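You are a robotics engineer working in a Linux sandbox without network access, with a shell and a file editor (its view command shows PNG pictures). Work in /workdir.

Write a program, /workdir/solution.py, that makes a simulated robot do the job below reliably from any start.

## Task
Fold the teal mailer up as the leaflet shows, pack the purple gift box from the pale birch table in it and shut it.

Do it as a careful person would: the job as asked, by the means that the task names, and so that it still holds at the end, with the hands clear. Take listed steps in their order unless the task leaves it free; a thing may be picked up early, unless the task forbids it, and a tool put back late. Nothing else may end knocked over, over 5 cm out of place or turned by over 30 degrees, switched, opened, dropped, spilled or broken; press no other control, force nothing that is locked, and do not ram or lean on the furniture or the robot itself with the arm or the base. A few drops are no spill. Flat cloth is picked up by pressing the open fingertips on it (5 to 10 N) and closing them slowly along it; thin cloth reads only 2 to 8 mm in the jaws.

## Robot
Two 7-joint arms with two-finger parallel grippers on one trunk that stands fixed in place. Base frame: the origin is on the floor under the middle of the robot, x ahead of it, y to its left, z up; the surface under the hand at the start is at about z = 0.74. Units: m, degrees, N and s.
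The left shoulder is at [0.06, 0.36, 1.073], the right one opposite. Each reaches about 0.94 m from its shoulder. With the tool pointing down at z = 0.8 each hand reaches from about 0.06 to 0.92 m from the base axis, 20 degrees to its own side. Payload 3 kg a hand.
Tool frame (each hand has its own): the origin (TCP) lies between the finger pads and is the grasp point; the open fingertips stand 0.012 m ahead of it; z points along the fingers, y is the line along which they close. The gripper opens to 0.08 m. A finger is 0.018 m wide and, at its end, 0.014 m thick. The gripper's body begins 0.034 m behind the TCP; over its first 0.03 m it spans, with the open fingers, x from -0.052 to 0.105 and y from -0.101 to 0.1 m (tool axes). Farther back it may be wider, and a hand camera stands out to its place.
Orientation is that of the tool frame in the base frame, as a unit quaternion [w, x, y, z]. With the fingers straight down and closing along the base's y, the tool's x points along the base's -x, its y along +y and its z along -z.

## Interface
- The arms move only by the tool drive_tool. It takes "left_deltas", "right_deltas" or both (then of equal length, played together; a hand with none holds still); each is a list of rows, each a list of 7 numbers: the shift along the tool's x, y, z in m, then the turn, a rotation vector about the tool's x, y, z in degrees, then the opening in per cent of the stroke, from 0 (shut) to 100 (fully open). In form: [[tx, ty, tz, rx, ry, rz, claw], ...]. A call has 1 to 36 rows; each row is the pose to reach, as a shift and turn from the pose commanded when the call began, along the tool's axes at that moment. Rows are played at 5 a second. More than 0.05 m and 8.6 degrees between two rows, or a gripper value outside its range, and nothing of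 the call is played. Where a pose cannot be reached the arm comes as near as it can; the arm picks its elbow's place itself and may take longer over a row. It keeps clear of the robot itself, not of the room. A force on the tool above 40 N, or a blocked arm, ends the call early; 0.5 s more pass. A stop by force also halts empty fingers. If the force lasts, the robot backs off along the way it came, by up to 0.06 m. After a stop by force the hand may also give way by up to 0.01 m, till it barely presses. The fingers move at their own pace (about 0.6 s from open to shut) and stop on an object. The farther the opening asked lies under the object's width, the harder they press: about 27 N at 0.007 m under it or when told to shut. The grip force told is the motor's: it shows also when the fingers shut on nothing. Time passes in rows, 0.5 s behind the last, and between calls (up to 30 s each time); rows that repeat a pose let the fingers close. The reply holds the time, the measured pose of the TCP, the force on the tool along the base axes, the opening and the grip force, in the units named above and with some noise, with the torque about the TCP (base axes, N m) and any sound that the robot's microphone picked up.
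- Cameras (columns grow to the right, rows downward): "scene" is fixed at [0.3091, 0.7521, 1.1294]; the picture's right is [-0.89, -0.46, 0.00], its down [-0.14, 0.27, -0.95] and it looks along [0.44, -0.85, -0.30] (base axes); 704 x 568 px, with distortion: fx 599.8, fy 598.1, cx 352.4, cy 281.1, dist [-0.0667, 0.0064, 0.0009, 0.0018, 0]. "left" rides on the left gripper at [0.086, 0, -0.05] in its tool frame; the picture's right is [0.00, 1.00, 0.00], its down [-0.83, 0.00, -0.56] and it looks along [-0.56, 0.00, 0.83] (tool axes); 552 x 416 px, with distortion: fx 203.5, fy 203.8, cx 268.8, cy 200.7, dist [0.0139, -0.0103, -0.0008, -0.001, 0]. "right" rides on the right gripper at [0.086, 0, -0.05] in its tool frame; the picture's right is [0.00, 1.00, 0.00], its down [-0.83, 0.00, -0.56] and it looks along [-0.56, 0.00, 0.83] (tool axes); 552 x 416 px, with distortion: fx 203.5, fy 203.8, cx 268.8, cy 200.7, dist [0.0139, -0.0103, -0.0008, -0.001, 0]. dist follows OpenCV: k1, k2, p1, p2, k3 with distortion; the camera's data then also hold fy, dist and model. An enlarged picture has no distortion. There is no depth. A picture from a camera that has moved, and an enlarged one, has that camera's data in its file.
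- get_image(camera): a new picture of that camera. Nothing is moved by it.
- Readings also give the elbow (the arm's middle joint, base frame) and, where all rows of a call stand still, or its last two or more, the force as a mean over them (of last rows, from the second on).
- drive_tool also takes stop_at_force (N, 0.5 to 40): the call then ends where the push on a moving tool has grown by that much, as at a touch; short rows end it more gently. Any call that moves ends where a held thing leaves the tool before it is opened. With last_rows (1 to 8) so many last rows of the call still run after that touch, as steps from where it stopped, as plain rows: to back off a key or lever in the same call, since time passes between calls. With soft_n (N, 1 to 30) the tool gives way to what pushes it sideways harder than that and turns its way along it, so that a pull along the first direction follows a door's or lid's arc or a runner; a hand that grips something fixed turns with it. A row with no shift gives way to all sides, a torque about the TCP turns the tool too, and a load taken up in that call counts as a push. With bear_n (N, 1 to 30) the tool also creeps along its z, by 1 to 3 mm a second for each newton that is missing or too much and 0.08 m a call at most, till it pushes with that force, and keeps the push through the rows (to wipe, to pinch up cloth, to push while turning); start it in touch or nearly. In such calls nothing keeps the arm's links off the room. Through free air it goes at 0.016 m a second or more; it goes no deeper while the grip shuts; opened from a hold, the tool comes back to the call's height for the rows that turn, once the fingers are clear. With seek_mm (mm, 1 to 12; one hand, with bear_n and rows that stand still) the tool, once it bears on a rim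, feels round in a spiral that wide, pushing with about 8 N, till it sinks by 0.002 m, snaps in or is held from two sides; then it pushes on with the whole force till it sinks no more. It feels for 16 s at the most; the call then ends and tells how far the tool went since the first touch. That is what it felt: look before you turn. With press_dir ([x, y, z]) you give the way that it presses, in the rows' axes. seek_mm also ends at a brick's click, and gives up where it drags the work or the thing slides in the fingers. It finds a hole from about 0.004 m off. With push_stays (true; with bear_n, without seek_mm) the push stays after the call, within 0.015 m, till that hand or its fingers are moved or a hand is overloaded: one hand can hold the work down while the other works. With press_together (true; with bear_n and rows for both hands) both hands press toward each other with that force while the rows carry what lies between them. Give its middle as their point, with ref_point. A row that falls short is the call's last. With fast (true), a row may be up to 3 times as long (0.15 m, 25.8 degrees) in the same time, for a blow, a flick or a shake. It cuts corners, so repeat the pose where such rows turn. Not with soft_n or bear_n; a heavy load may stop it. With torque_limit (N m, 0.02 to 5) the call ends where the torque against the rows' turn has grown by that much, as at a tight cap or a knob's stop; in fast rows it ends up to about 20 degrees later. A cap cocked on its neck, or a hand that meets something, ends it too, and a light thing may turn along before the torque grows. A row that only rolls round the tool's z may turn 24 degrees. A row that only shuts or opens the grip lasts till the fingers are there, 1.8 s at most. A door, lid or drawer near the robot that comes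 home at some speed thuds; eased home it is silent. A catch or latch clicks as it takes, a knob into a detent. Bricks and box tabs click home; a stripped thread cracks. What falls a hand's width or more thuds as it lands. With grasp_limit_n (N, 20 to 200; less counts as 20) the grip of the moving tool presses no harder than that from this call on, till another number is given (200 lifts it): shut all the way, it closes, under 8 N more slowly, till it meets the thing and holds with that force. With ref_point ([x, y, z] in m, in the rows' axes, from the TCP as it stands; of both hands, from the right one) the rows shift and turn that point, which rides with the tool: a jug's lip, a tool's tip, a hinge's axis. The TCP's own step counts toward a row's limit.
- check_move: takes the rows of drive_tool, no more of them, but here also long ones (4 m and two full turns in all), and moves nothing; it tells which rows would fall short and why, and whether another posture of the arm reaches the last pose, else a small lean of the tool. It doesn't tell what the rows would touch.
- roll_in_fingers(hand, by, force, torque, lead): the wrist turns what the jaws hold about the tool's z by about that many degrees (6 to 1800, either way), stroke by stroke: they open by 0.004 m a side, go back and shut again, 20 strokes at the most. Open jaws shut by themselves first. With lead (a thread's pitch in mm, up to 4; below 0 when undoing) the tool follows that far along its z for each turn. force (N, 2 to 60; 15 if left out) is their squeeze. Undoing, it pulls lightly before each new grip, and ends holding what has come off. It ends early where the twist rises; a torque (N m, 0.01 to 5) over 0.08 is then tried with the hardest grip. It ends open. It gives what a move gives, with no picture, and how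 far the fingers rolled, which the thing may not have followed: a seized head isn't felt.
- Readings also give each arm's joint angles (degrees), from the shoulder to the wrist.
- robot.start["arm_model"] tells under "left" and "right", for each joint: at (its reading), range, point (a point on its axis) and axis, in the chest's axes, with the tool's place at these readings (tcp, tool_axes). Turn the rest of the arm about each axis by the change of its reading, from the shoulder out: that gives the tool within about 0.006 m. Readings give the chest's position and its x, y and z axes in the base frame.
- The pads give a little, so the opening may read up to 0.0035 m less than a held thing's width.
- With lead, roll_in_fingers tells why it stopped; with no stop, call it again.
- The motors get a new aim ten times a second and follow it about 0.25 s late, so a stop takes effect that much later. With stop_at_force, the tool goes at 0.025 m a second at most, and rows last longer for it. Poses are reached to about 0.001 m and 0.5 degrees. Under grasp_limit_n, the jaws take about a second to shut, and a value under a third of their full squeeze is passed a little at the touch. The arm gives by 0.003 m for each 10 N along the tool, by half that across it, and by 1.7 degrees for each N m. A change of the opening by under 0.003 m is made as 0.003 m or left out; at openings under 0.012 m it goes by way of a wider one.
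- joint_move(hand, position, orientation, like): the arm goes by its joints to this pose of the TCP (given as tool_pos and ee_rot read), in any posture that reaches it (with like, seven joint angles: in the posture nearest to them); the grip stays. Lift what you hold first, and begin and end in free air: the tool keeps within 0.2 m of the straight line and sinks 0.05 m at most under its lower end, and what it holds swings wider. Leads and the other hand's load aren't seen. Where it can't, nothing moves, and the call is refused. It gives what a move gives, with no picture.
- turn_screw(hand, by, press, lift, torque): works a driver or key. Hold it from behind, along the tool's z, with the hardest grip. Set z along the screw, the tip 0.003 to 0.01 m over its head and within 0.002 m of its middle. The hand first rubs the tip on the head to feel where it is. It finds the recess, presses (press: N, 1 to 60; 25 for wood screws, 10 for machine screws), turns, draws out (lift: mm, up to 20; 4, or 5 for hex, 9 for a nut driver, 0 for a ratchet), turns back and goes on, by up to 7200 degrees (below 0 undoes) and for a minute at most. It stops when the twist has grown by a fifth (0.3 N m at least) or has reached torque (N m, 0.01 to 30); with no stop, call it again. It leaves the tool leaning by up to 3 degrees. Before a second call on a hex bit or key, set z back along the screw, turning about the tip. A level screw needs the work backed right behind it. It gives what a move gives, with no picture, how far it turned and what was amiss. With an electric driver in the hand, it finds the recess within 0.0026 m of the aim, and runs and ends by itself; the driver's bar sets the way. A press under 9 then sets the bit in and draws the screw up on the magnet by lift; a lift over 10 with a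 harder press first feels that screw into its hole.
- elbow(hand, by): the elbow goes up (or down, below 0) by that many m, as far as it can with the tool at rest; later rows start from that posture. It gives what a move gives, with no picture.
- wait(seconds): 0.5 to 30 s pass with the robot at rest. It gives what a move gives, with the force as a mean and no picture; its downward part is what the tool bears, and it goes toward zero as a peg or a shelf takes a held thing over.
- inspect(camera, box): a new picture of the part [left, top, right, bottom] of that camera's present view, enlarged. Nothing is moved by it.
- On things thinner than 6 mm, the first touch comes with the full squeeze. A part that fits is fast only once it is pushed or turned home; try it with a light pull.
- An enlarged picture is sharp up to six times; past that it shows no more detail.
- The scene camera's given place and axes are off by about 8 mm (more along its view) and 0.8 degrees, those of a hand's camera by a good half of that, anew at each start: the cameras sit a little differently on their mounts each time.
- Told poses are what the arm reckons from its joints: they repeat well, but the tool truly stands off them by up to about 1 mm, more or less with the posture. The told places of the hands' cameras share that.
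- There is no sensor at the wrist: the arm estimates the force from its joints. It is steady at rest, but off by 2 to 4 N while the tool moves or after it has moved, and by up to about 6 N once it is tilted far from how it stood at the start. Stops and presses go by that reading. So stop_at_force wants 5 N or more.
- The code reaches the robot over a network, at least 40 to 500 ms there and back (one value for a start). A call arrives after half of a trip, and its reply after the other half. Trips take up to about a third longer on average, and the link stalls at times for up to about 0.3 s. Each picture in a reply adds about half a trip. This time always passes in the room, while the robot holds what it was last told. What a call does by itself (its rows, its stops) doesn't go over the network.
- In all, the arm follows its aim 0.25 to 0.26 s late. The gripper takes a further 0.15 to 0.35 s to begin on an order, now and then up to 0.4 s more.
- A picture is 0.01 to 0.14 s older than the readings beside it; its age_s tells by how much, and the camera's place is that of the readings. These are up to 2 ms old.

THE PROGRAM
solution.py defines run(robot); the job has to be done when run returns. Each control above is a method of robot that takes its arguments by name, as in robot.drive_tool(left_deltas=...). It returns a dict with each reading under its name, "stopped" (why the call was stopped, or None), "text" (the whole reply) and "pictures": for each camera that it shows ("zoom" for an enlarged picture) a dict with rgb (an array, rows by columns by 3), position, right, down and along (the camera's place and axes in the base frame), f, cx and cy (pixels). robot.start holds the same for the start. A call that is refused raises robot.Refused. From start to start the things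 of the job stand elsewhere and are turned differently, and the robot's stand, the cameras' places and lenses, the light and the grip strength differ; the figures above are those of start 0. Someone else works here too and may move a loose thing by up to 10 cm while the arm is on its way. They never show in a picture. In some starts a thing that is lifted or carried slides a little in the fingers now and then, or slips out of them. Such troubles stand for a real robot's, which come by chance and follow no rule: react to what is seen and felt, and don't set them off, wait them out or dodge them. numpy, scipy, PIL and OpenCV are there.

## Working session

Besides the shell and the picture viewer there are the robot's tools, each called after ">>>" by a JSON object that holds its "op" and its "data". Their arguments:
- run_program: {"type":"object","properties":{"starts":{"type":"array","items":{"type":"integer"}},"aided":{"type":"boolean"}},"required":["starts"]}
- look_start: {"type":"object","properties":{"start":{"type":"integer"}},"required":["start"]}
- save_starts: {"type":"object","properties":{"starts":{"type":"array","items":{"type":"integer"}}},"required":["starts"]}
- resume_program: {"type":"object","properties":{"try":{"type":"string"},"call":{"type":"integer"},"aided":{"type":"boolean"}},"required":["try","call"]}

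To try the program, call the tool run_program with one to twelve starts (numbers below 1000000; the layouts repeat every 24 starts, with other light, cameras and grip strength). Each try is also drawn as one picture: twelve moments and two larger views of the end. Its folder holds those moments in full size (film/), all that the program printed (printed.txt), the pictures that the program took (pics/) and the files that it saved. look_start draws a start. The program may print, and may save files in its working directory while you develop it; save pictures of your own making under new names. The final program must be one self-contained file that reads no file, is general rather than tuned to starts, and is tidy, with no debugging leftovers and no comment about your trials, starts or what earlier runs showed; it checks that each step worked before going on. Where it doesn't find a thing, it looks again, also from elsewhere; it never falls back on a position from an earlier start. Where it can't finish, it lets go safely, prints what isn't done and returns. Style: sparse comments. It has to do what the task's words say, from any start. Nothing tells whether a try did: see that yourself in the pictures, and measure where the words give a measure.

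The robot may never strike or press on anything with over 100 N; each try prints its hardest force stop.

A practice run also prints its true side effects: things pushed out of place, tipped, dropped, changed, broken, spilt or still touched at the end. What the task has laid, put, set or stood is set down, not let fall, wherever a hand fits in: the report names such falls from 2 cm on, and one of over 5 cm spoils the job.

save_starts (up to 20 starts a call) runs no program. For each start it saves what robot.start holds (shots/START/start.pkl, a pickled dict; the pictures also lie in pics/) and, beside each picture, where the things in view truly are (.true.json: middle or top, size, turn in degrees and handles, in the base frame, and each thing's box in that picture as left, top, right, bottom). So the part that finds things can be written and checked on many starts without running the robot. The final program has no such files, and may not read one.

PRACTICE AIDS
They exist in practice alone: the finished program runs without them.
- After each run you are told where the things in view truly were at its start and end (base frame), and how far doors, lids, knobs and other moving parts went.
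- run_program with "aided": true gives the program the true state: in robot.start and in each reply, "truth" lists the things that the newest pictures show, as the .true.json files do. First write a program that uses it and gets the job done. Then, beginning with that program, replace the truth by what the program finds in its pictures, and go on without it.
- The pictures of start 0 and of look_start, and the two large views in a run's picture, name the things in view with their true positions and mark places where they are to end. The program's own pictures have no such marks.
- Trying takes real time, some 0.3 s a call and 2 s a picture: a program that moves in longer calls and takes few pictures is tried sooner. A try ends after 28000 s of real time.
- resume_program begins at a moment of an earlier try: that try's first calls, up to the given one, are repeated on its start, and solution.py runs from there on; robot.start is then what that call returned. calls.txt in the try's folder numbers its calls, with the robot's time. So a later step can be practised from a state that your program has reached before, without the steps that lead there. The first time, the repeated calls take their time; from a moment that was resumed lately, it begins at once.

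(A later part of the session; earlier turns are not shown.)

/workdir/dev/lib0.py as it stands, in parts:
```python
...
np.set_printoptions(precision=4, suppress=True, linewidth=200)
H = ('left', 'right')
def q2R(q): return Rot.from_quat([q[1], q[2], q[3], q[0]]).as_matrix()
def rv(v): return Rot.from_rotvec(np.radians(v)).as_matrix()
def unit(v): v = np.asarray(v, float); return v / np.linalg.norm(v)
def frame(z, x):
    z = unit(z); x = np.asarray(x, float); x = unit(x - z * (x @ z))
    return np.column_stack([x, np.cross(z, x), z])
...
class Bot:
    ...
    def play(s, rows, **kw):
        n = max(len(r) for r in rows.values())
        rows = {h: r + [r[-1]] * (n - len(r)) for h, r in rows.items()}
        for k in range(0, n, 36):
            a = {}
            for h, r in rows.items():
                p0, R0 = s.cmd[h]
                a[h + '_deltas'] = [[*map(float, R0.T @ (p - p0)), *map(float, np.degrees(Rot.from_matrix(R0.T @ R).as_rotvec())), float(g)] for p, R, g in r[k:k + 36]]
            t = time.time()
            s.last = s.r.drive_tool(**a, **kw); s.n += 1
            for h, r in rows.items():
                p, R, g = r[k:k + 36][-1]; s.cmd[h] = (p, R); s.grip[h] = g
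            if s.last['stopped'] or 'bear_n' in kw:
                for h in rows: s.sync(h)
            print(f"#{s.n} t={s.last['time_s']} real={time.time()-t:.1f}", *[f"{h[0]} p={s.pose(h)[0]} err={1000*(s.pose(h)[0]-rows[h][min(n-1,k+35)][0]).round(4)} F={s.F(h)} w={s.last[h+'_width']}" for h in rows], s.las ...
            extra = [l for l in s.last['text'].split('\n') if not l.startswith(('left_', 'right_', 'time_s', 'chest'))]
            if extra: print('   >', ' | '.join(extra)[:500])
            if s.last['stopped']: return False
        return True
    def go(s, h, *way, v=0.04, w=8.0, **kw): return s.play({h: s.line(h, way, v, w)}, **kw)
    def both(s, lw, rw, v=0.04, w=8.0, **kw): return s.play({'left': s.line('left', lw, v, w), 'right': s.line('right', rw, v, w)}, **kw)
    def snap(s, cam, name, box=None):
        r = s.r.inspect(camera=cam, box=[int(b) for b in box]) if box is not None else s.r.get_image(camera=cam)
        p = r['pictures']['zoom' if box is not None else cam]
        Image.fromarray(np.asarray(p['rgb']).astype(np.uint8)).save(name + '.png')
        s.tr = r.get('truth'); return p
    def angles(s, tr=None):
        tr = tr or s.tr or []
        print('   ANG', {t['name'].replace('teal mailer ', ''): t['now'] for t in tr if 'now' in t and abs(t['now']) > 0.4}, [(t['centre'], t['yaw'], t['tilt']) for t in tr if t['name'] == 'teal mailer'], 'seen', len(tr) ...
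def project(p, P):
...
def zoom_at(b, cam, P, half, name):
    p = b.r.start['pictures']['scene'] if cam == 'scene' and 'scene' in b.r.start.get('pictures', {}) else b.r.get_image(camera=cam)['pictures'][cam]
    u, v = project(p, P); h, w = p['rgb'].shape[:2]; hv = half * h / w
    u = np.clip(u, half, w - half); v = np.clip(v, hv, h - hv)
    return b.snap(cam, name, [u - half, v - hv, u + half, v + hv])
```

```bash
cd /workdir; cat > dev/mont.py <<'EOF'
import sys, cv2, numpy as np, glob, os
def mont(files, out, cols=3, w=640):
    ims=[]
    for f in files:
        im=cv2.imread(f); h=int(im.shape[0]*w/im.shape[1]); im=cv2.resize(im,(w,h),interpolation=cv2.INTER_AREA if w<im.shape[1] else cv2.INTER_CUBIC)
        cv2.putText(im,os.path.basename(f)[:-4],(4,18),0,0.6,(0,255,255),2); ims.append(im)
    h=max(i.shape[0] for i in ims)
    ims=[cv2.copyMakeBorder(i,0,h-i.shape[0],0,0,0) for i in ims]
    while len(ims)%cols: ims.append(np.zeros_like(ims[0]))
    cv2.imwrite(out,np.vstack([np.hstack(ims[i:i+cols]) for i in range(0,len(ims),cols)]))
if __name__=='__main__':
    d=sorted(glob.glob('/workdir/runs/*'))[-1] if sys.argv[1]=='last' else glob.glob('/workdir/runs/'+sys.argv[1]+'*')[0]
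    cols=int(sys.argv[2]); w=int(sys.argv[3]); fs=[]
    for p in sys.argv[4:]: fs+=sorted(glob.glob(d+'/'+p+'.png'))
    print(d,len(fs)); mont(fs,'/workdir/tmp/m.png',cols,w)
EOF
python3 dev/mont.py last 3 600 'a[0-5]'
```

```text
/workdir/runs/004_start0 6
```

View /workdir/tmp/m.png

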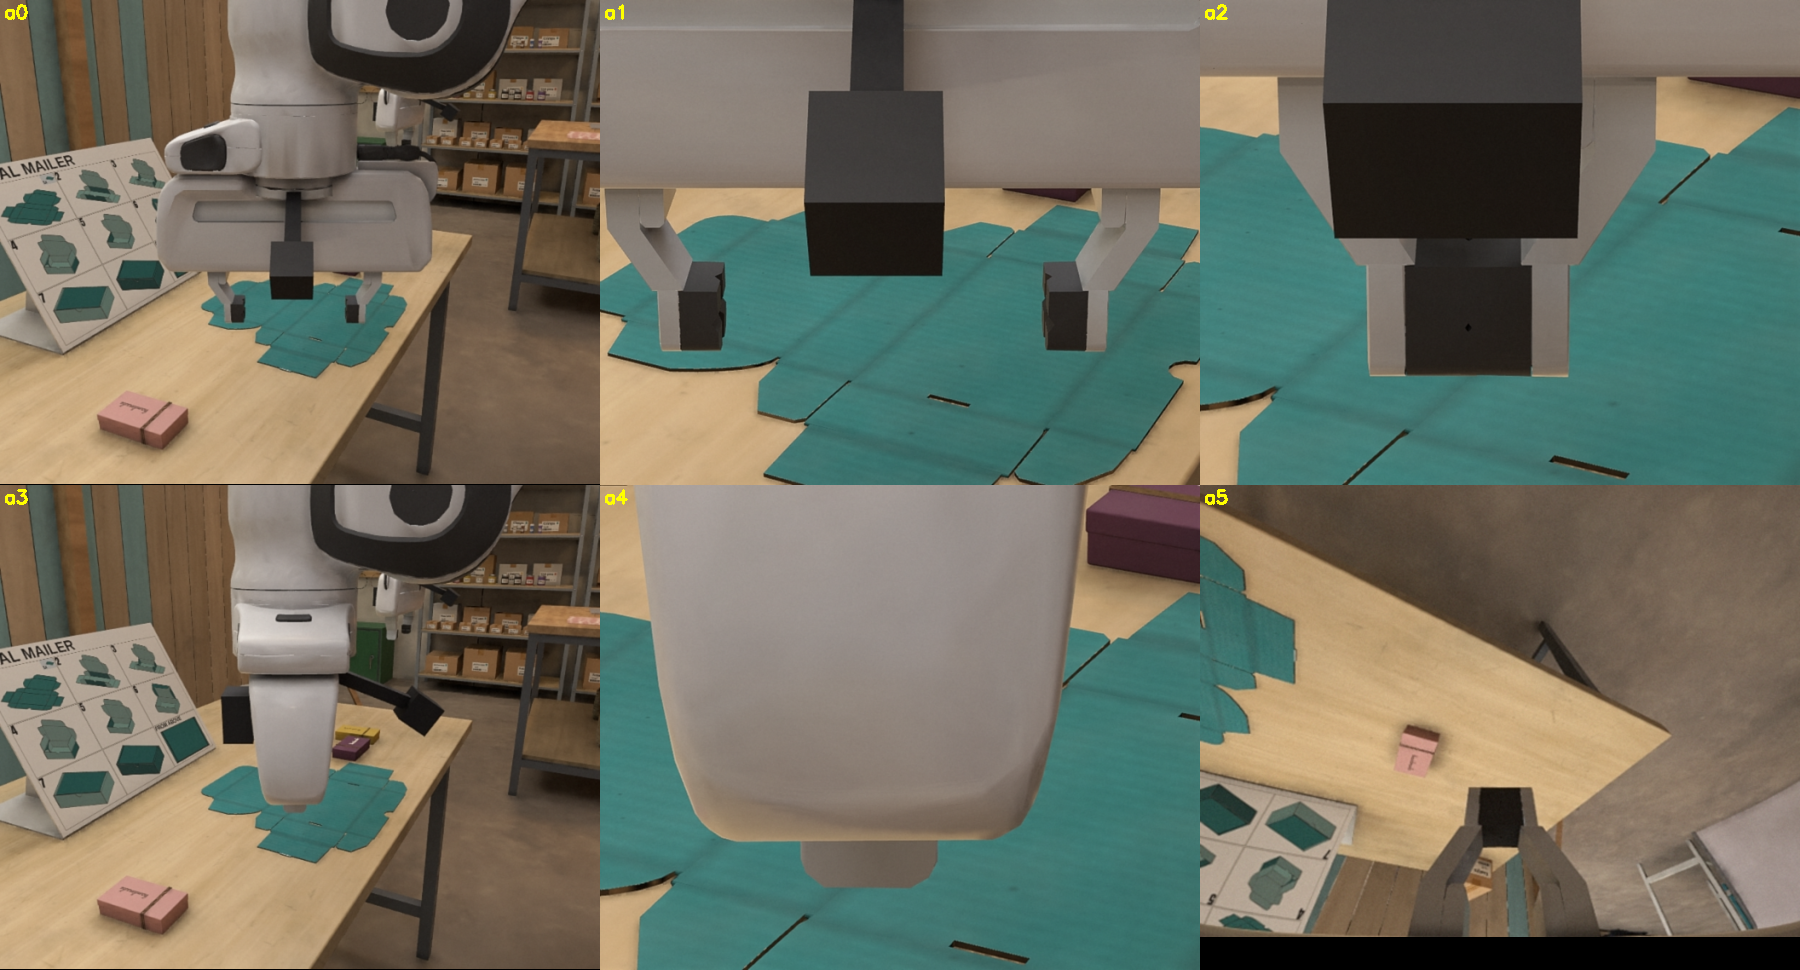

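```bash
cd /workdir; python3 dev/mont.py last 3 600 'a6' 'a7?'
```

```text
/workdir/runs/004_start0 5
```

View /workdir/tmp/m.png

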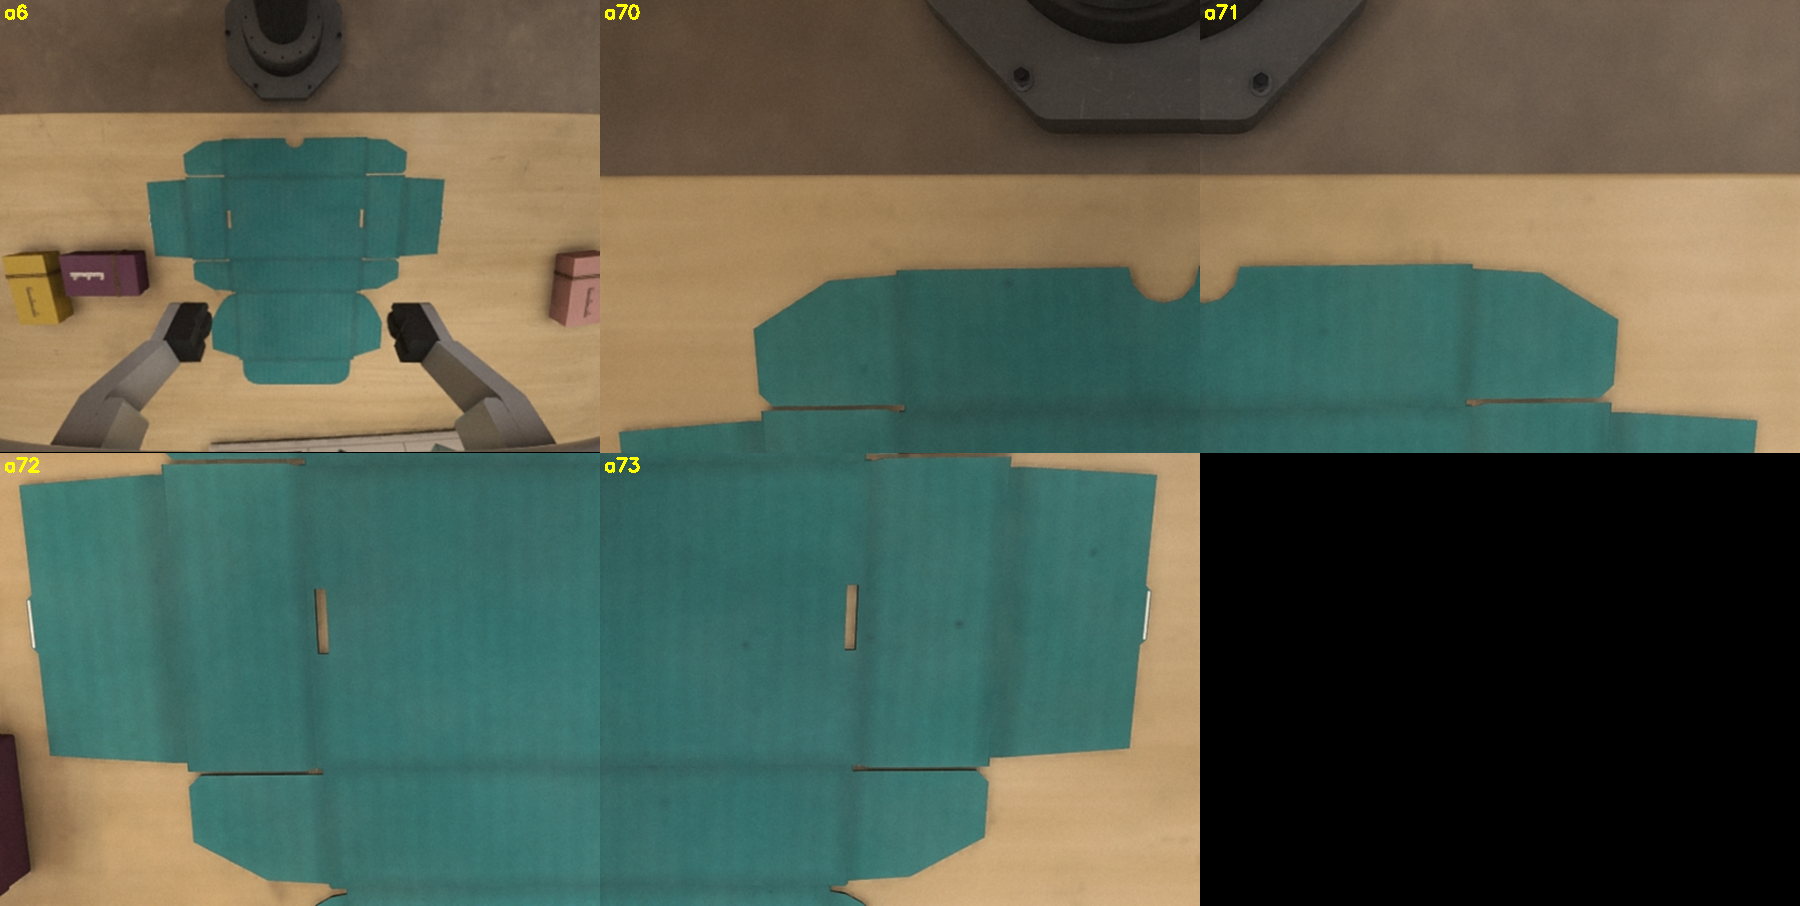

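```bash
cd /workdir; sed -i "s/if not l.startswith(('left_', 'right_', 'time_s', 'chest'))/if not l.startswith(('left_', 'right_', 'time_s', 'chest', 'left joints', 'right joints'))/" dev/lib0.py
cat >> dev/lib0.py <<'EOF'
def mailer(tr):
    m = [t for t in tr if t['name'] == 'teal mailer'][0]
    Rm = rv([0, 0, m['yaw']]); c = np.array([*m['centre'][:2], 0.74])
    return c, Rm
def look(b, name, P=None, half=110):
    if P is None: P = [0.6, 0.05, 0.77]
    zoom_at(b, 'scene', P, half, name); b.angles()
EOF
cat > dev/e2.py <<'EOF'
def run(robot):
    b = Bot(robot)
    c, M = mailer(robot.start['truth'])
    W = lambda x, y, z: c + M @ np.array([x, y, z])
    Rr = M @ frame([-0.4, 0, -1], [1, 0, 0]); Rl = M @ frame([0, 0, -1], [-1, 0, 0])
    b.both([(W(-0.2, 0, 0.1), Rl, 0)], [(W(0.03, 0, 0.1), Rr, 0)])
    b.both([(W(-0.195, 0.02, 0.022), Rl, 0)], [(W(0.03, 0, 0.025), Rr, 0)])
    print(b.r.wait(seconds=0.5)['right_wrist_force'])
    for z in (0.019,0.018,0.017, 0.016, 0.015, 0.014,0.013):
        b.go('right', (W(0.03, 0, z),))
    for z in (0.014, 0.013, 0.0125, 0.012, 0.0115, 0.011):
        b.go('left', (W(-0.195, 0.02, z),))
    b.go('left', (W(-0.195, 0.02, 0.0118),))
    look(b, 'b0', W(-0.15,0,0.01), 80)
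    for x in (-0.19,-0.188,-0.187,-0.186,-0.185):
        b.go('left', (W(x, 0.02, 0.0118),))
    look(b, 'b1', W(-0.15,0,0.01), 80)
    for i in range(1,7):
        b.go('left', (W(-0.185+0.001*i, 0.02, 0.0118+0.003*i),))
        look(b, f'b2{i}', W(-0.15,0,0.01), 80)
EOF
cat dev/lib0.py dev/e2.py > solution.py
```

```text
(no output)
```

>>> {"op": "run_program", "data": {"starts": [0], "aided": true}}

```text
start 0: the program ran to its end; ended at 28 s after 36 calls; force stops 0; side effects: po box is still touched; po box left inner is still touched; picture: runs/005_start0/film.png
truly, at the start (base frame, m): teal mailer middle [0.604, 0.042, 0.741], turned -89.0 degrees; gift box middle [0.67, -0.192, 0.75], turned -89.0 degrees; teal mailer inside top [0.608, 0.042, 0.742], turned -89.0 degrees; gift box middle [0.69, -0.28, 0.75], turned 3.0 degrees; teal mailer left inner wall middle [0.602, 0.198, 0.741], turned to 0.0 degrees (shut 90.0, open 0.0); teal mailer left wall top middle [0.602, 0.174, 0.741], turned to 0.0 degrees (shut 90.0, open 0.0); teal mailer right inner wall middle [0.605, -0.114, 0.741], turned to 0.0 degrees (shut 90.0, open 0.0); teal mailer left outer wall middle [0.603, 0.15, 0.741], turned to -0.0 degrees (shut 90.0, open 0.0); teal mailer right wall top middle [0.605, -0.091, 0.741], turned to 0.0 degrees (shut 90.0, open 0.0); teal mailer left back ear middle [0.674, 0.147, 0.741], turned to 0.0 degrees (shut 90.0, open 0.0); teal mailer left front ear middle [0.531, 0.146, 0.741], turned to -0.0 degrees (shut 90.0, open 0.0); teal mailer right outer wall middle [0.605, -0.066, 0.741], turned to -0.0 degrees (shut 90.0, open 0.0); gift box middle [0.69, 0.4, 0.75], turned 5.0 degrees; teal mailer right front ear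 middle [0.533, -0.064, 0.741], turned to -0.0 degrees (shut 90.0, open 0.0); teal mailer right back ear middle [0.676, -0.063, 0.741], turned to 0.0 degrees (shut 90.0, open 0.0); teal mailer left lid wing middle [0.75, 0.136, 0.741], turned to 0.0 degrees (shut 90.0, open 0.0)
truly, at the end (base frame, m): teal mailer middle [0.605, 0.038, 0.741], turned -89.0 degrees; gift box middle [0.67, -0.192, 0.75], turned -89.0 degrees; teal mailer inside top [0.609, 0.039, 0.742], turned -89.0 degrees; teal mailer left inner wall middle [0.602, 0.193, 0.75], turned to 10.8 degrees (shut 90.0, open 0.0); teal mailer left wall top middle [0.602, 0.171, 0.741], turned to 10.7 degrees (shut 90.0, open 0.0); teal mailer back wall middle [0.678, 0.04, 0.741], turned to 0.0 degrees (shut 90.0, open 0.0); teal mailer front wall middle [0.532, 0.037, 0.741], turned to 0.0 degrees (shut 90.0, open 0.0); teal mailer right outer wall middle [0.606, -0.069, 0.741], turned to 0.0 degrees (shut 90.0, open 0.0); teal mailer left outer wall middle [0.603, 0.146, 0.741], turned to -0.0 degrees (shut 90.0, open 0.0); teal mailer left back ear middle [0.674, 0.145, 0.741], turned to 0.0 degrees (shut 90.0, open 0.0); teal mailer right wall top middle [0.607, -0.094, 0.741], turned to -0.0 degrees (shut 90.0, open 0.0); teal mailer right back ear middle [0.678, -0.065, 0.741], turned to 0.0 degrees (shut 90.0, open 0.0); teal mailer right front ear middle [0.535, -0.068, 0.741], turned to 0.0 degrees (shut 90.0, open 0.0); teal mailer left front ear middle [0.531, 0.142, 0.741], turned to 0.0 degrees (shut 90.0, open 0.0); teal mailer right inner wall middle [0.607, -0.117, 0.741], turned to -0.0 degrees (shut 90.0, open 0.0); teal mailer lid middle [0.749, 0.041, 0.741], turned to -0.0 degrees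 (shut 90.0, open 0.0)
truly, parts that move: teal mailer left inner wall turns from 90 (shut) to 0 (open) degrees: 0 at the start, 0 to 10.8 on the way, 10.8 at the end; teal mailer left wall top turns from 90 (shut) to 0 (open) degrees: 0 at the start, 0 to 10.7 on the way, 10.7 at the end; teal mailer right inner wall turns from 90 (shut) to 0 (open) degrees: 0 at the start, 0 to 0 on the way, -0 at the end; teal mailer left outer wall turns from 90 (shut) to 0 (open) degrees: -0 at the start, -0 to 1.8 on the way, -0 at the end; teal mailer right wall top turns from 90 (shut) to 0 (open) degrees: 0 at the start, 0 to 0 on the way, -0 at the end; teal mailer left back ear turns from 90 (shut) to 0 (open) degrees: 0 at the start, 0 to 0 on the way, 0 at the end; teal mailer left front ear turns from 90 (shut) to 0 (open) degrees: -0 at the start, -0 to -0 on the way, 0 at the end; teal mailer right outer wall turns from 90 (shut) to 0 (open) degrees: -0 at the start, -0 to -0 on the way, 0 at the end
.0 r p=[0.6045 0.0123 0.7564] err=[-0.   0.3  3.4] F=[-2.5 -0.8  7.1] w=0.0 
#10 t=11.5 real=1.3 l p=[0.6202 0.2373 0.7544] err=[-0.4 -0.   0.4] F=[0.  0.7 0.4] w=0.0 
#11 t=12.2 real=1.0 l p=[0.6201 0.2373 0.753 ] err=[-0.5 -0.   0. ] F=[ 0.   0.2 -0.5] w=0.0 
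#12 t=13.0 real=1.0 l p=[0.6201 0.2371 0.7528] err=[-0.5 -0.2  0.3] F=[ 0.4  0.7 -0.3] w=0.0 
#13 t=13.8 real=1.0 l p=[0.6201 0.2371 0.7526] err=[-0.5 -0.2  0.6] F=[ 0.3  0.6 -0.1] w=0.0 
#14 t=14.6 real=1.2 l p=[0.6201 0.2371 0.7526] err=[-0.5 -0.2  1.1] F=[0.2 0.7 1.8] w=0.0 
#15 t=15.3 real=1.5 l p=[0.6201 0.2371 0.7526] err=[-0.5 -0.2  1.6] F=[0.6 0.8 2.1] w=0.0 
#16 t=16.1 real=1.5 l p=[0.6201 0.2371 0.7526] err=[-0.5 -0.2  0.8] F=[0.7 0.7 2.1] w=0.0 
   ANG {} [([0.604, 0.042, 0.741], -89.0, 0)] seen 16
#17 t=17.4 real=2.3 l p=[0.6202 0.2323 0.7524] err=[-0.5 -0.   0.6] F=[-0.2  3.9  0.9] w=0.0 
#18 t=18.2 real=1.4 l p=[0.6202 0.2303 0.7524] err=[-0.5 -0.   0.6] F=[-0.8  3.8  1.3] w=0.0 
#19 t=18.9 real=1.4 l p=[0.6203 0.2301 0.7524] err=[-0.4  0.8  0.6] F=[-1.   4.4  1.5] w=0.0 
#20 t=19.7 real=1.4 l p=[0.6205 0.2292 0.7525] err=[-0.3  0.9  0.7] F=[-0.4  5.   2. ] w=0.0 
#21 t=20.5 real=1.5 l p=[0.6205 0.229  0.7525] err=[-0.3  1.7  0.7] F=[0.6 7.5 1.9] w=0.0 
   ANG {} [([0.604, 0.042, 0.741], -89.0, 0)] seen 16
#22 t=21.8 real=2.5 l p=[0.6201 0.2279 0.754 ] err=[-0.7  1.6 -0.8] F=[ 0.5  5.3 -1.7] w=0.0 
   ANG {'left outer wall': 1.0} [([0.604, 0.04, 0.741], -89.0, 0)] seen 16
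#23 t=23.0 real=1.8 l p=[0.6202 0.227  0.7569] err=[-0.6  1.7 -0.9] F=[ 1.3  5.6 -1.7] w=0.0 
   ANG {'left inner wall': 1.2, 'left wall top': 1.3, 'left outer wall': 1.6} [([0.604, 0.04, 0.741], -89.0, 0)] seen 16
#24 t=24.2 real=2.0 l p=[0.6203 0.226  0.7601] err=[-0.5  1.7 -0.7] F=[-0.1  5.8 -2. ] w=0.0 
   ANG {'left inner wall': 2.8, 'left wall top': 3.0, 'left outer wall': 1.8} [([0.604, 0.039, 0.741], -89.0, 0)] seen 16
#25 t=25.4 real=1.9 l p=[0.6198 0.2248 0.7634] err=[-1.   1.5 -0.4] F=[ 0.8  6.5 -1.1] w=0.0 
   ANG {'left inner wall': 5.7, 'left wall top': 5.8, 'left outer wall': 0.9} [([0.604, 0.039, 0.741], -89.0, 0)] seen 16
#26 t=26.8 real=2.0 l p=[0.6204 0.2235 0.7664] err=[-0.5  1.2 -0.4] F=[-0.5  5.1 -1.2] w=0.0 
   ANG {'left inner wall': 8.7, 'left wall top': 8.6} [([0.605, 0.038, 0.741], -89.0, 0)] seen 16
#27 t=28.0 real=2.0 l p=[0.6202 0.2226 0.7698] err=[-0.7  1.3  0. ] F=[ 0.8  5.1 -0.8] w=0.0 
   ANG {'left inner wall': 10.8, 'left wall top': 10.7} [([0.605, 0.038, 0.741], -89.0, 0)] seen 16
```

```bash
cd /workdir; python3 - <<'EOF'
s=open('dev/lib0.py').read()
s=s.replace("H = ('left', 'right')","""H = ('left', 'right')
import builtins
_log = open('log.txt', 'w')
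say = builtins.print
def print(*a): builtins.print(*a, file=_log, flush=True)""")
s=s.replace("        print('   ANG'","        (say if s.loud else print)('   ANG'").replace("s.n = 0","s.n = 0; s.loud = False")
open('dev/lib0.py','w').write(s)
EOF
cat > dev/e3.py <<'EOF'
def run(robot):
    b = Bot(robot)
    c, M = mailer(robot.start['truth'])
    W = lambda x, y, z: c + M @ np.array([x, y, z])
    # holder: left, leaning to the left; folder: right, leaning to the right
    Rl = M @ frame([0.7, 0, -1], [-1, 0, 0]); Rr = M @ frame([-0.35, 0, -1], [1, 0, 0])
    def tcp(tip, R, off): return tip - R @ np.array(off)
    lo = [0.008, 0, 0.012]
    b.both([(W(-0.1, 0.02, 0.1), Rl, 0)], [(W(0.08, -0.12, 0.1), Rr, 0)])
    b.both([(tcp(W(-0.04, 0.03, 0.008), Rl, lo), Rl)], [(tcp(W(0.055, -0.115, 0.008), Rr, lo), Rr)])
    b.go('left', (tcp(W(-0.04, 0.03, -0.002), Rl, lo),))
    Rr = M @ frame([0, 0, -1], [1, 0, 0])
    b.go('right', (W(0.06, -0.115, 0.02), Rr))
    b.go('right', (W(0.06, -0.113, 0.012), Rr))
    b.go('right', (W(0.06, -0.1075, 0.012), Rr))
    look(b, 'c0', W(0,-0.05,0.01), 80)
    L = 0.044
    def at(a, r=L, dz=0.0):
        a = np.radians(a)
        return W(0.06, -0.051 - r * np.cos(a) - 0.0135, 0.012 + r * np.sin(a) + dz)
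    b.go('right', (at(10,0.0425),), (at(20,0.0425),), (at(30,0.042,-0.003),), v=0.003)
    look(b, 'c1', W(0,-0.05,0.01), 80)
    for A in (45, 60, 90, 110, 130, 150):
        a = np.radians(A)
        z = 0.02 if A <= 90 else 0.036 * np.sin(a)
        y = -0.051 - (L * np.cos(a) if A <= 90 else z / np.tan(a)) - 0.0135 - 0.001
        b.go('right', (W(0.06, -0.12, 0.012 + 0.004),))
        b.go('right', (W(0.06, -0.10, 0.012 + 0.004),), (W(0.06, min(y,-0.066), 0.012 + 0.02),), (W(0.06, y, 0.012 + z),), v=0.008)
        print('HELD', A); look(b, f'd{A:03}', W(0,-0.05,0.01), 80)
        b.go('right', (W(0.06, -0.066, 0.012 + 0.03),),(W(0.06, -0.12, 0.012 + 0.02),), v=0.01)
        print('FREE'); look(b, f'f{A:03}', W(0,-0.05,0.01), 80)
        robot.wait(seconds=10); b.snap('scene','x'); b.angles()
EOF
cat dev/lib0.py dev/e3.py > solution.py
```

```text
(no output)
```

>>> {"op": "run_program", "data": {"starts": [0], "aided": true}}

```text
start 0: the program ran to its end; ended at 116 s after 51 calls; force stops 1, the hardest at 40 N; side effects: none; picture: runs/006_start0/film.png
truly, at the start (base frame, m): teal mailer middle [0.604, 0.042, 0.741], turned -89.0 degrees; gift box middle [0.67, -0.192, 0.75], turned -89.0 degrees; teal mailer inside top [0.608, 0.042, 0.742], turned -89.0 degrees; gift box middle [0.69, -0.28, 0.75], turned 3.0 degrees; teal mailer left inner wall middle [0.602, 0.198, 0.741], turned to 0.0 degrees (shut 90.0, open 0.0); teal mailer left wall top middle [0.602, 0.174, 0.741], turned to 0.0 degrees (shut 90.0, open 0.0); teal mailer right inner wall middle [0.605, -0.114, 0.741], turned to 0.0 degrees (shut 90.0, open 0.0); teal mailer left outer wall middle [0.603, 0.15, 0.741], turned to -0.0 degrees (shut 90.0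, open 0.0); teal mailer right wall top middle [0.605, -0.091, 0.741], turned to 0.0 degrees (shut 90.0, open 0.0); teal mailer left back ear middle [0.674, 0.147, 0.741], turned to 0.0 degrees (shut 90.0, open 0.0); teal mailer left front ear middle [0.531, 0.146, 0.741], turned to -0.0 degrees (shut 90.0, open 0.0); teal mailer right outer wall middle [0.605, -0.066, 0.741], turned to -0.0 degrees (shut 90.0, open 0.0); gift box middle [0.69, 0.4, 0.75], turned 5.0 degrees; teal mailer right front ear middle [0.533, -0.064, 0.741], turned to -0.0 degrees (shut 90.0, open 0.0); teal mailer right back ear middle [0.676, -0.063, 0.741], turned to 0.0 degrees (shut 90.0, open 0.0); teal mailer left lid wing middle [0.75, 0.136, 0.741], turned to 0.0 degrees (shut 90.0, open 0.0)
truly, at the end (base frame, m): teal mailer middle [0.607, 0.041, 0.741], turned -89.0 degrees; gift box middle [0.67, -0.192, 0.75], turned -89.0 degrees; teal mailer inside top [0.611, 0.041, 0.742], turned -89.0 degrees; teal mailer back wall middle [0.68, 0.042, 0.741], turned to -0.0 degrees (shut 90.0, open 0.0); teal mailer left outer wall middle [0.606, 0.149, 0.741], turned to 0.0 degrees (shut 90.0, open 0.0); teal mailer right front ear middle [0.536, -0.064, 0.741], turned to 0.0 degrees (shut 90.0, open 0.0); teal mailer left back ear middle [0.677, 0.147, 0.741], turned to 0.0 degrees (shut 90.0, open 0.0); teal mailer front wall middle [0.534, 0.041, 0.741], turned to 0.0 degrees (shut 90.0, open 0.0); teal mailer left wall top middle [0.605, 0.174, 0.741], turned to -0.0 degrees (shut 90.0, open 0.0); teal mailer left inner wall middle [0.605, 0.197, 0.741], turned to -0.0 degrees (shut 90.0, open 0.0); teal mailer left front ear middle [0.534, 0.146, 0.741], turned to 0.0 degrees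 (shut 90.0, open 0.0); teal mailer lid middle [0.752, 0.043, 0.741], turned to 0.0 degrees (shut 90.0, open 0.0); teal mailer left lid wing middle [0.753, 0.136, 0.741], turned to 0.0 degrees (shut 90.0, open 0.0); teal mailer right outer wall middle [0.608, -0.067, 0.741], turned to 0.0 degrees (shut 90.0, open 0.0); teal mailer right wall top middle [0.608, -0.091, 0.741], turned to -0.0 degrees (shut 90.0, open 0.0); teal mailer right back ear middle [0.679, -0.063, 0.741], turned to 0.0 degrees (shut 90.0, open 0.0)
truly, parts that move: teal mailer left inner wall turns from 90 (shut) to 0 (open) degrees: 0 at the start, 0 to 0 on the way, -0 at the end; teal mailer left wall top turns from 90 (shut) to 0 (open) degrees: 0 at the start, 0 to 0 on the way, -0 at the end; teal mailer right inner wall turns from 90 (shut) to 0 (open) degrees: 0 at the start, 0 to 0 on the way, -0 at the end; teal mailer left outer wall turns from 90 (shut) to 0 (open) degrees: -0 at the start, -0 to -0 on the way, 0 at the end; teal mailer right wall top turns from 90 (shut) to 0 (open) degrees: 0 at the start, 0 to 0 on the way, -0 at the end; teal mailer left back ear turns from 90 (shut) to 0 (open) degrees: 0 at the start, 0 to 0 on the way, 0 at the end; teal mailer left front ear turns from 90 (shut) to 0 (open) degrees: -0 at the start, -0 to -0 on the way, 0 at the end; teal mailer right outer wall turns from 90 (shut) to 0 (open) degrees: -0 at the start, -0 to -0 on the way, 0 at the end
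```

```bash
cd /workdir; d=$(ls -d runs/* | tail -1); cut -c1-170 $d/log.txt; python3 dev/mont.py last 4 450 'c?' 'd???' 'f???'
```

```text
#1 t=3.0 real=1.6 l p=[0.6219 0.1419 0.8402] err=[-0.4 -0.4  0.2] F=[0.1 1.1 1. ] w=0.0 r p=[ 0.4858 -0.0399  0.8401] err=[0.4 0.2 0.1] F=[ 1.  -1.2  0.7] w=0.0 
#2 t=4.2 real=0.7 l p=[0.6327 0.0826 0.7628] err=[-0.6 -0.2  0.4] F=[-0.1  1.6  0.8] w=0.0 r p=[ 0.4904 -0.011   0.7614] err=[ 0.5  0.4 -0.6] F=[-0.6  0.5  0.8] w=0.0 
#3 t=5.2 real=1.0 l p=[0.6336 0.083  0.7577] err=[0.3 0.2 5.3] F=[-0.6 -0.7  1.5] w=0.01 stopped in row 1 (left hand): the force on the tool passed its limit at 40 N (the
   > stops so far: 1, the hardest at 40 N | stopped in row 1 (left hand): the force on the tool passed its limit at 40 N (the readings are from after the stop); the comma
#4 t=6.3 real=2.0 r p=[ 0.4902 -0.0203  0.7594] err=[ 0.1 -0.3 -0.6] F=[ 0.8  1.1 -0.4] w=0.0 
   > stops so far: 1, the hardest at 40 N
#5 t=7.1 real=1.0 r p=[ 0.4919 -0.0194  0.7521] err=[-0.2  0.6  0.1] F=[-0.7 -0.8  3.3] w=0.0 
   > stops so far: 1, the hardest at 40 N
#6 t=7.9 real=1.0 r p=[ 0.4959 -0.0194  0.7521] err=[-1.7  0.5  0.1] F=[-4.8  1.   4.7] w=0.0 
   > stops so far: 1, the hardest at 40 N
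   ANG {} [([0.604, 0.042, 0.741], -89.0, 0)] seen 16
#7 t=10.5 real=3.4 r p=[ 0.5036 -0.0195  0.769 ] err=[-0.6  0.3 -1. ] F=[-0.3  0.9 -0.4] w=0.0 
   > stops so far: 1, the hardest at 40 N
   ANG {} [([0.606, 0.042, 0.741], -89.0, 0)] seen 16
#8 t=11.8 real=1.4 r p=[ 0.4845 -0.0198  0.7562] err=[-0.6  0.3  0.2] F=[1.3 0.4 0.2] w=0.0 
   > stops so far: 1, the hardest at 40 N
#9 t=13.8 real=2.1 r p=[ 0.5079 -0.0188  0.7716] err=[-0.5  0.9 -0.4] F=[ 0.7 -0.1 -1.4] w=0.0 
   > stops so far: 1, the hardest at 40 N
HELD 45
   ANG {} [([0.606, 0.042, 0.741], -89.0, 0)] seen 16
#10 t=16.8 real=3.0 r p=[ 0.4845 -0.0201  0.7718] err=[-0.6 -0.  -0.2] F=[ 0.7 -0.4 -0.1] w=0.0 
   > stops so far: 1, the hardest at 40 N
FREE
   ANG {} [([0.606, 0.042, 0.741], -89.0, 0)] seen 16
   ANG {} [([0.606, 0.042, 0.741], -89.0, 0)] seen 16
#11 t=29.0 real=1.3 r p=[ 0.4847 -0.0192  0.7558] err=[-0.4  0.9 -0.2] F=[ 0.2 -0.1  1.6] w=0.0 
   > stops so far: 1, the hardest at 40 N
#12 t=31.0 real=2.1 r p=[ 0.5171 -0.0191  0.7717] err=[-0.5  0.4 -0.3] F=[-0.3  0.2 -1.1] w=0.0 
   > stops so far: 1, the hardest at 40 N
HELD 60
   ANG {} [([0.606, 0.042, 0.741], -89.0, 0)] seen 16
#13 t=33.8 real=3.2 r p=[ 0.4848 -0.02    0.7722] err=[-0.3  0.1  0.2] F=[1.4 0.2 0.7] w=0.0 
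   > stops so far: 1, the hardest at 40 N
FREE
   ANG {} [([0.606, 0.042, 0.741], -89.0, 0)] seen 16
   ANG {} [([0.606, 0.042, 0.741], -89.0, 0)] seen 16
#14 t=46.2 real=1.3 r p=[ 0.4848 -0.0198  0.7561] err=[-0.3  0.3  0.1] F=[ 0.1 -0.4  1.2] w=0.0 
   > stops so far: 1, the hardest at 40 N
#15 t=48.6 real=2.5 r p=[ 0.5386 -0.0188  0.7722] err=[-1.   0.3  0.2] F=[-1.2 -0.5 -0.2] w=0.0 
   > stops so far: 1, the hardest at 40 N
HELD 90
   ANG {} [([0.606, 0.042, 0.741], -89.0, 0)] seen 16
#16 t=51.2 real=2.7 r p=[ 0.4837 -0.0197  0.7716] err=[-1.4  0.4 -0.4] F=[0.8 0.  0.2] w=0.0 
   > stops so far: 1, the hardest at 40 N
FREE
   ANG {} [([0.606, 0.042, 0.741], -89.0, 0)] seen 16
   ANG {} [([0.606, 0.042, 0.741], -89.0, 0)] seen 16
#17 t=63.5 real=1.4 r p=[ 0.4848 -0.0193  0.756 ] err=[-0.3  0.8  0. ] F=[-0.1  0.   0.3] w=0.0 
   > stops so far: 1, the hardest at 40 N
#18 t=66.3 real=2.7 r p=[ 0.5521 -0.0192  0.7861] err=[ 0.2 -0.3  0.3] F=[ 0.1 -0.4 -0.6] w=0.0 
   > stops so far: 1, the hardest at 40 N
HELD 110
   ANG {} [([0.606, 0.042, 0.741], -89.0, 0)] seen 16
#19 t=69.0 real=2.7 r p=[ 0.4845 -0.0198  0.7719] err=[-0.6  0.3 -0.1] F=[ 1.  -0.5  1. ] w=0.0 
   > stops so far: 1, the hardest at 40 N
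FREE
   ANG {} [([0.606, 0.042, 0.741], -89.0, 0)] seen 16
   ANG {} [([0.606, 0.042, 0.741], -89.0, 0)] seen 16
#20 t=81.2 real=1.3 r p=[ 0.4843 -0.0197  0.7558] err=[-0.8  0.4 -0.2] F=[-0.4 -0.6  0.7] w=0.0 
   > stops so far: 1, the hardest at 40 N
#21 t=84.1 real=2.9 r p=[ 0.5618 -0.0191  0.7794] err=[-0.9 -0.4 -0.2] F=[-1.  -0.3 -0.3] w=0.0 
   > stops so far: 1, the hardest at 40 N
HELD 130
   ANG {} [([0.606, 0.041, 0.741], -89.0, 0)] seen 16
#22 t=87.0 real=2.9 r p=[ 0.4839 -0.0199  0.7719] err=[-1.2  0.2 -0.1] F=[1.8 0.  0.2] w=0.0 
   > stops so far: 1, the hardest at 40 N
FREE
   ANG {} [([0.606, 0.041, 0.741], -89.0, 0)] seen 16
   ANG {} [([0.606, 0.041, 0.741], -89.0, 0)] seen 16
#23 t=99.2 real=1.3 r p=[ 0.4846 -0.0192  0.7558] err=[-0.5  0.9 -0.2] F=[0.3 0.6 0.4] w=0.0 
   > stops so far: 1, the hardest at 40 N
#24 t=102.2 real=3.4 r p=[ 0.5705 -0.0187  0.7696] err=[-0.2 -0.1 -0.4] F=[-0.5  0.   1. ] w=0.0 
   > stops so far: 1, the hardest at 40 N
HELD 150
   ANG {} [([0.607, 0.041, 0.741], -89.0, 0)] seen 16
#25 t=105.2 real=3.3 r p=[ 0.485  -0.0203  0.772 ] err=[-0.1 -0.2  0. ] F=[1.9 0.2 0.6] w=0.0 
   > stops so far: 1, the hardest at 40 N
FREE
   ANG {} [([0.607, 0.041, 0.741], -89.0, 0)] seen 16
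   ANG {} [([0.607, 0.041, 0.741], -89.0, 0)] seen 16
/workdir/runs/006_start0 15
```

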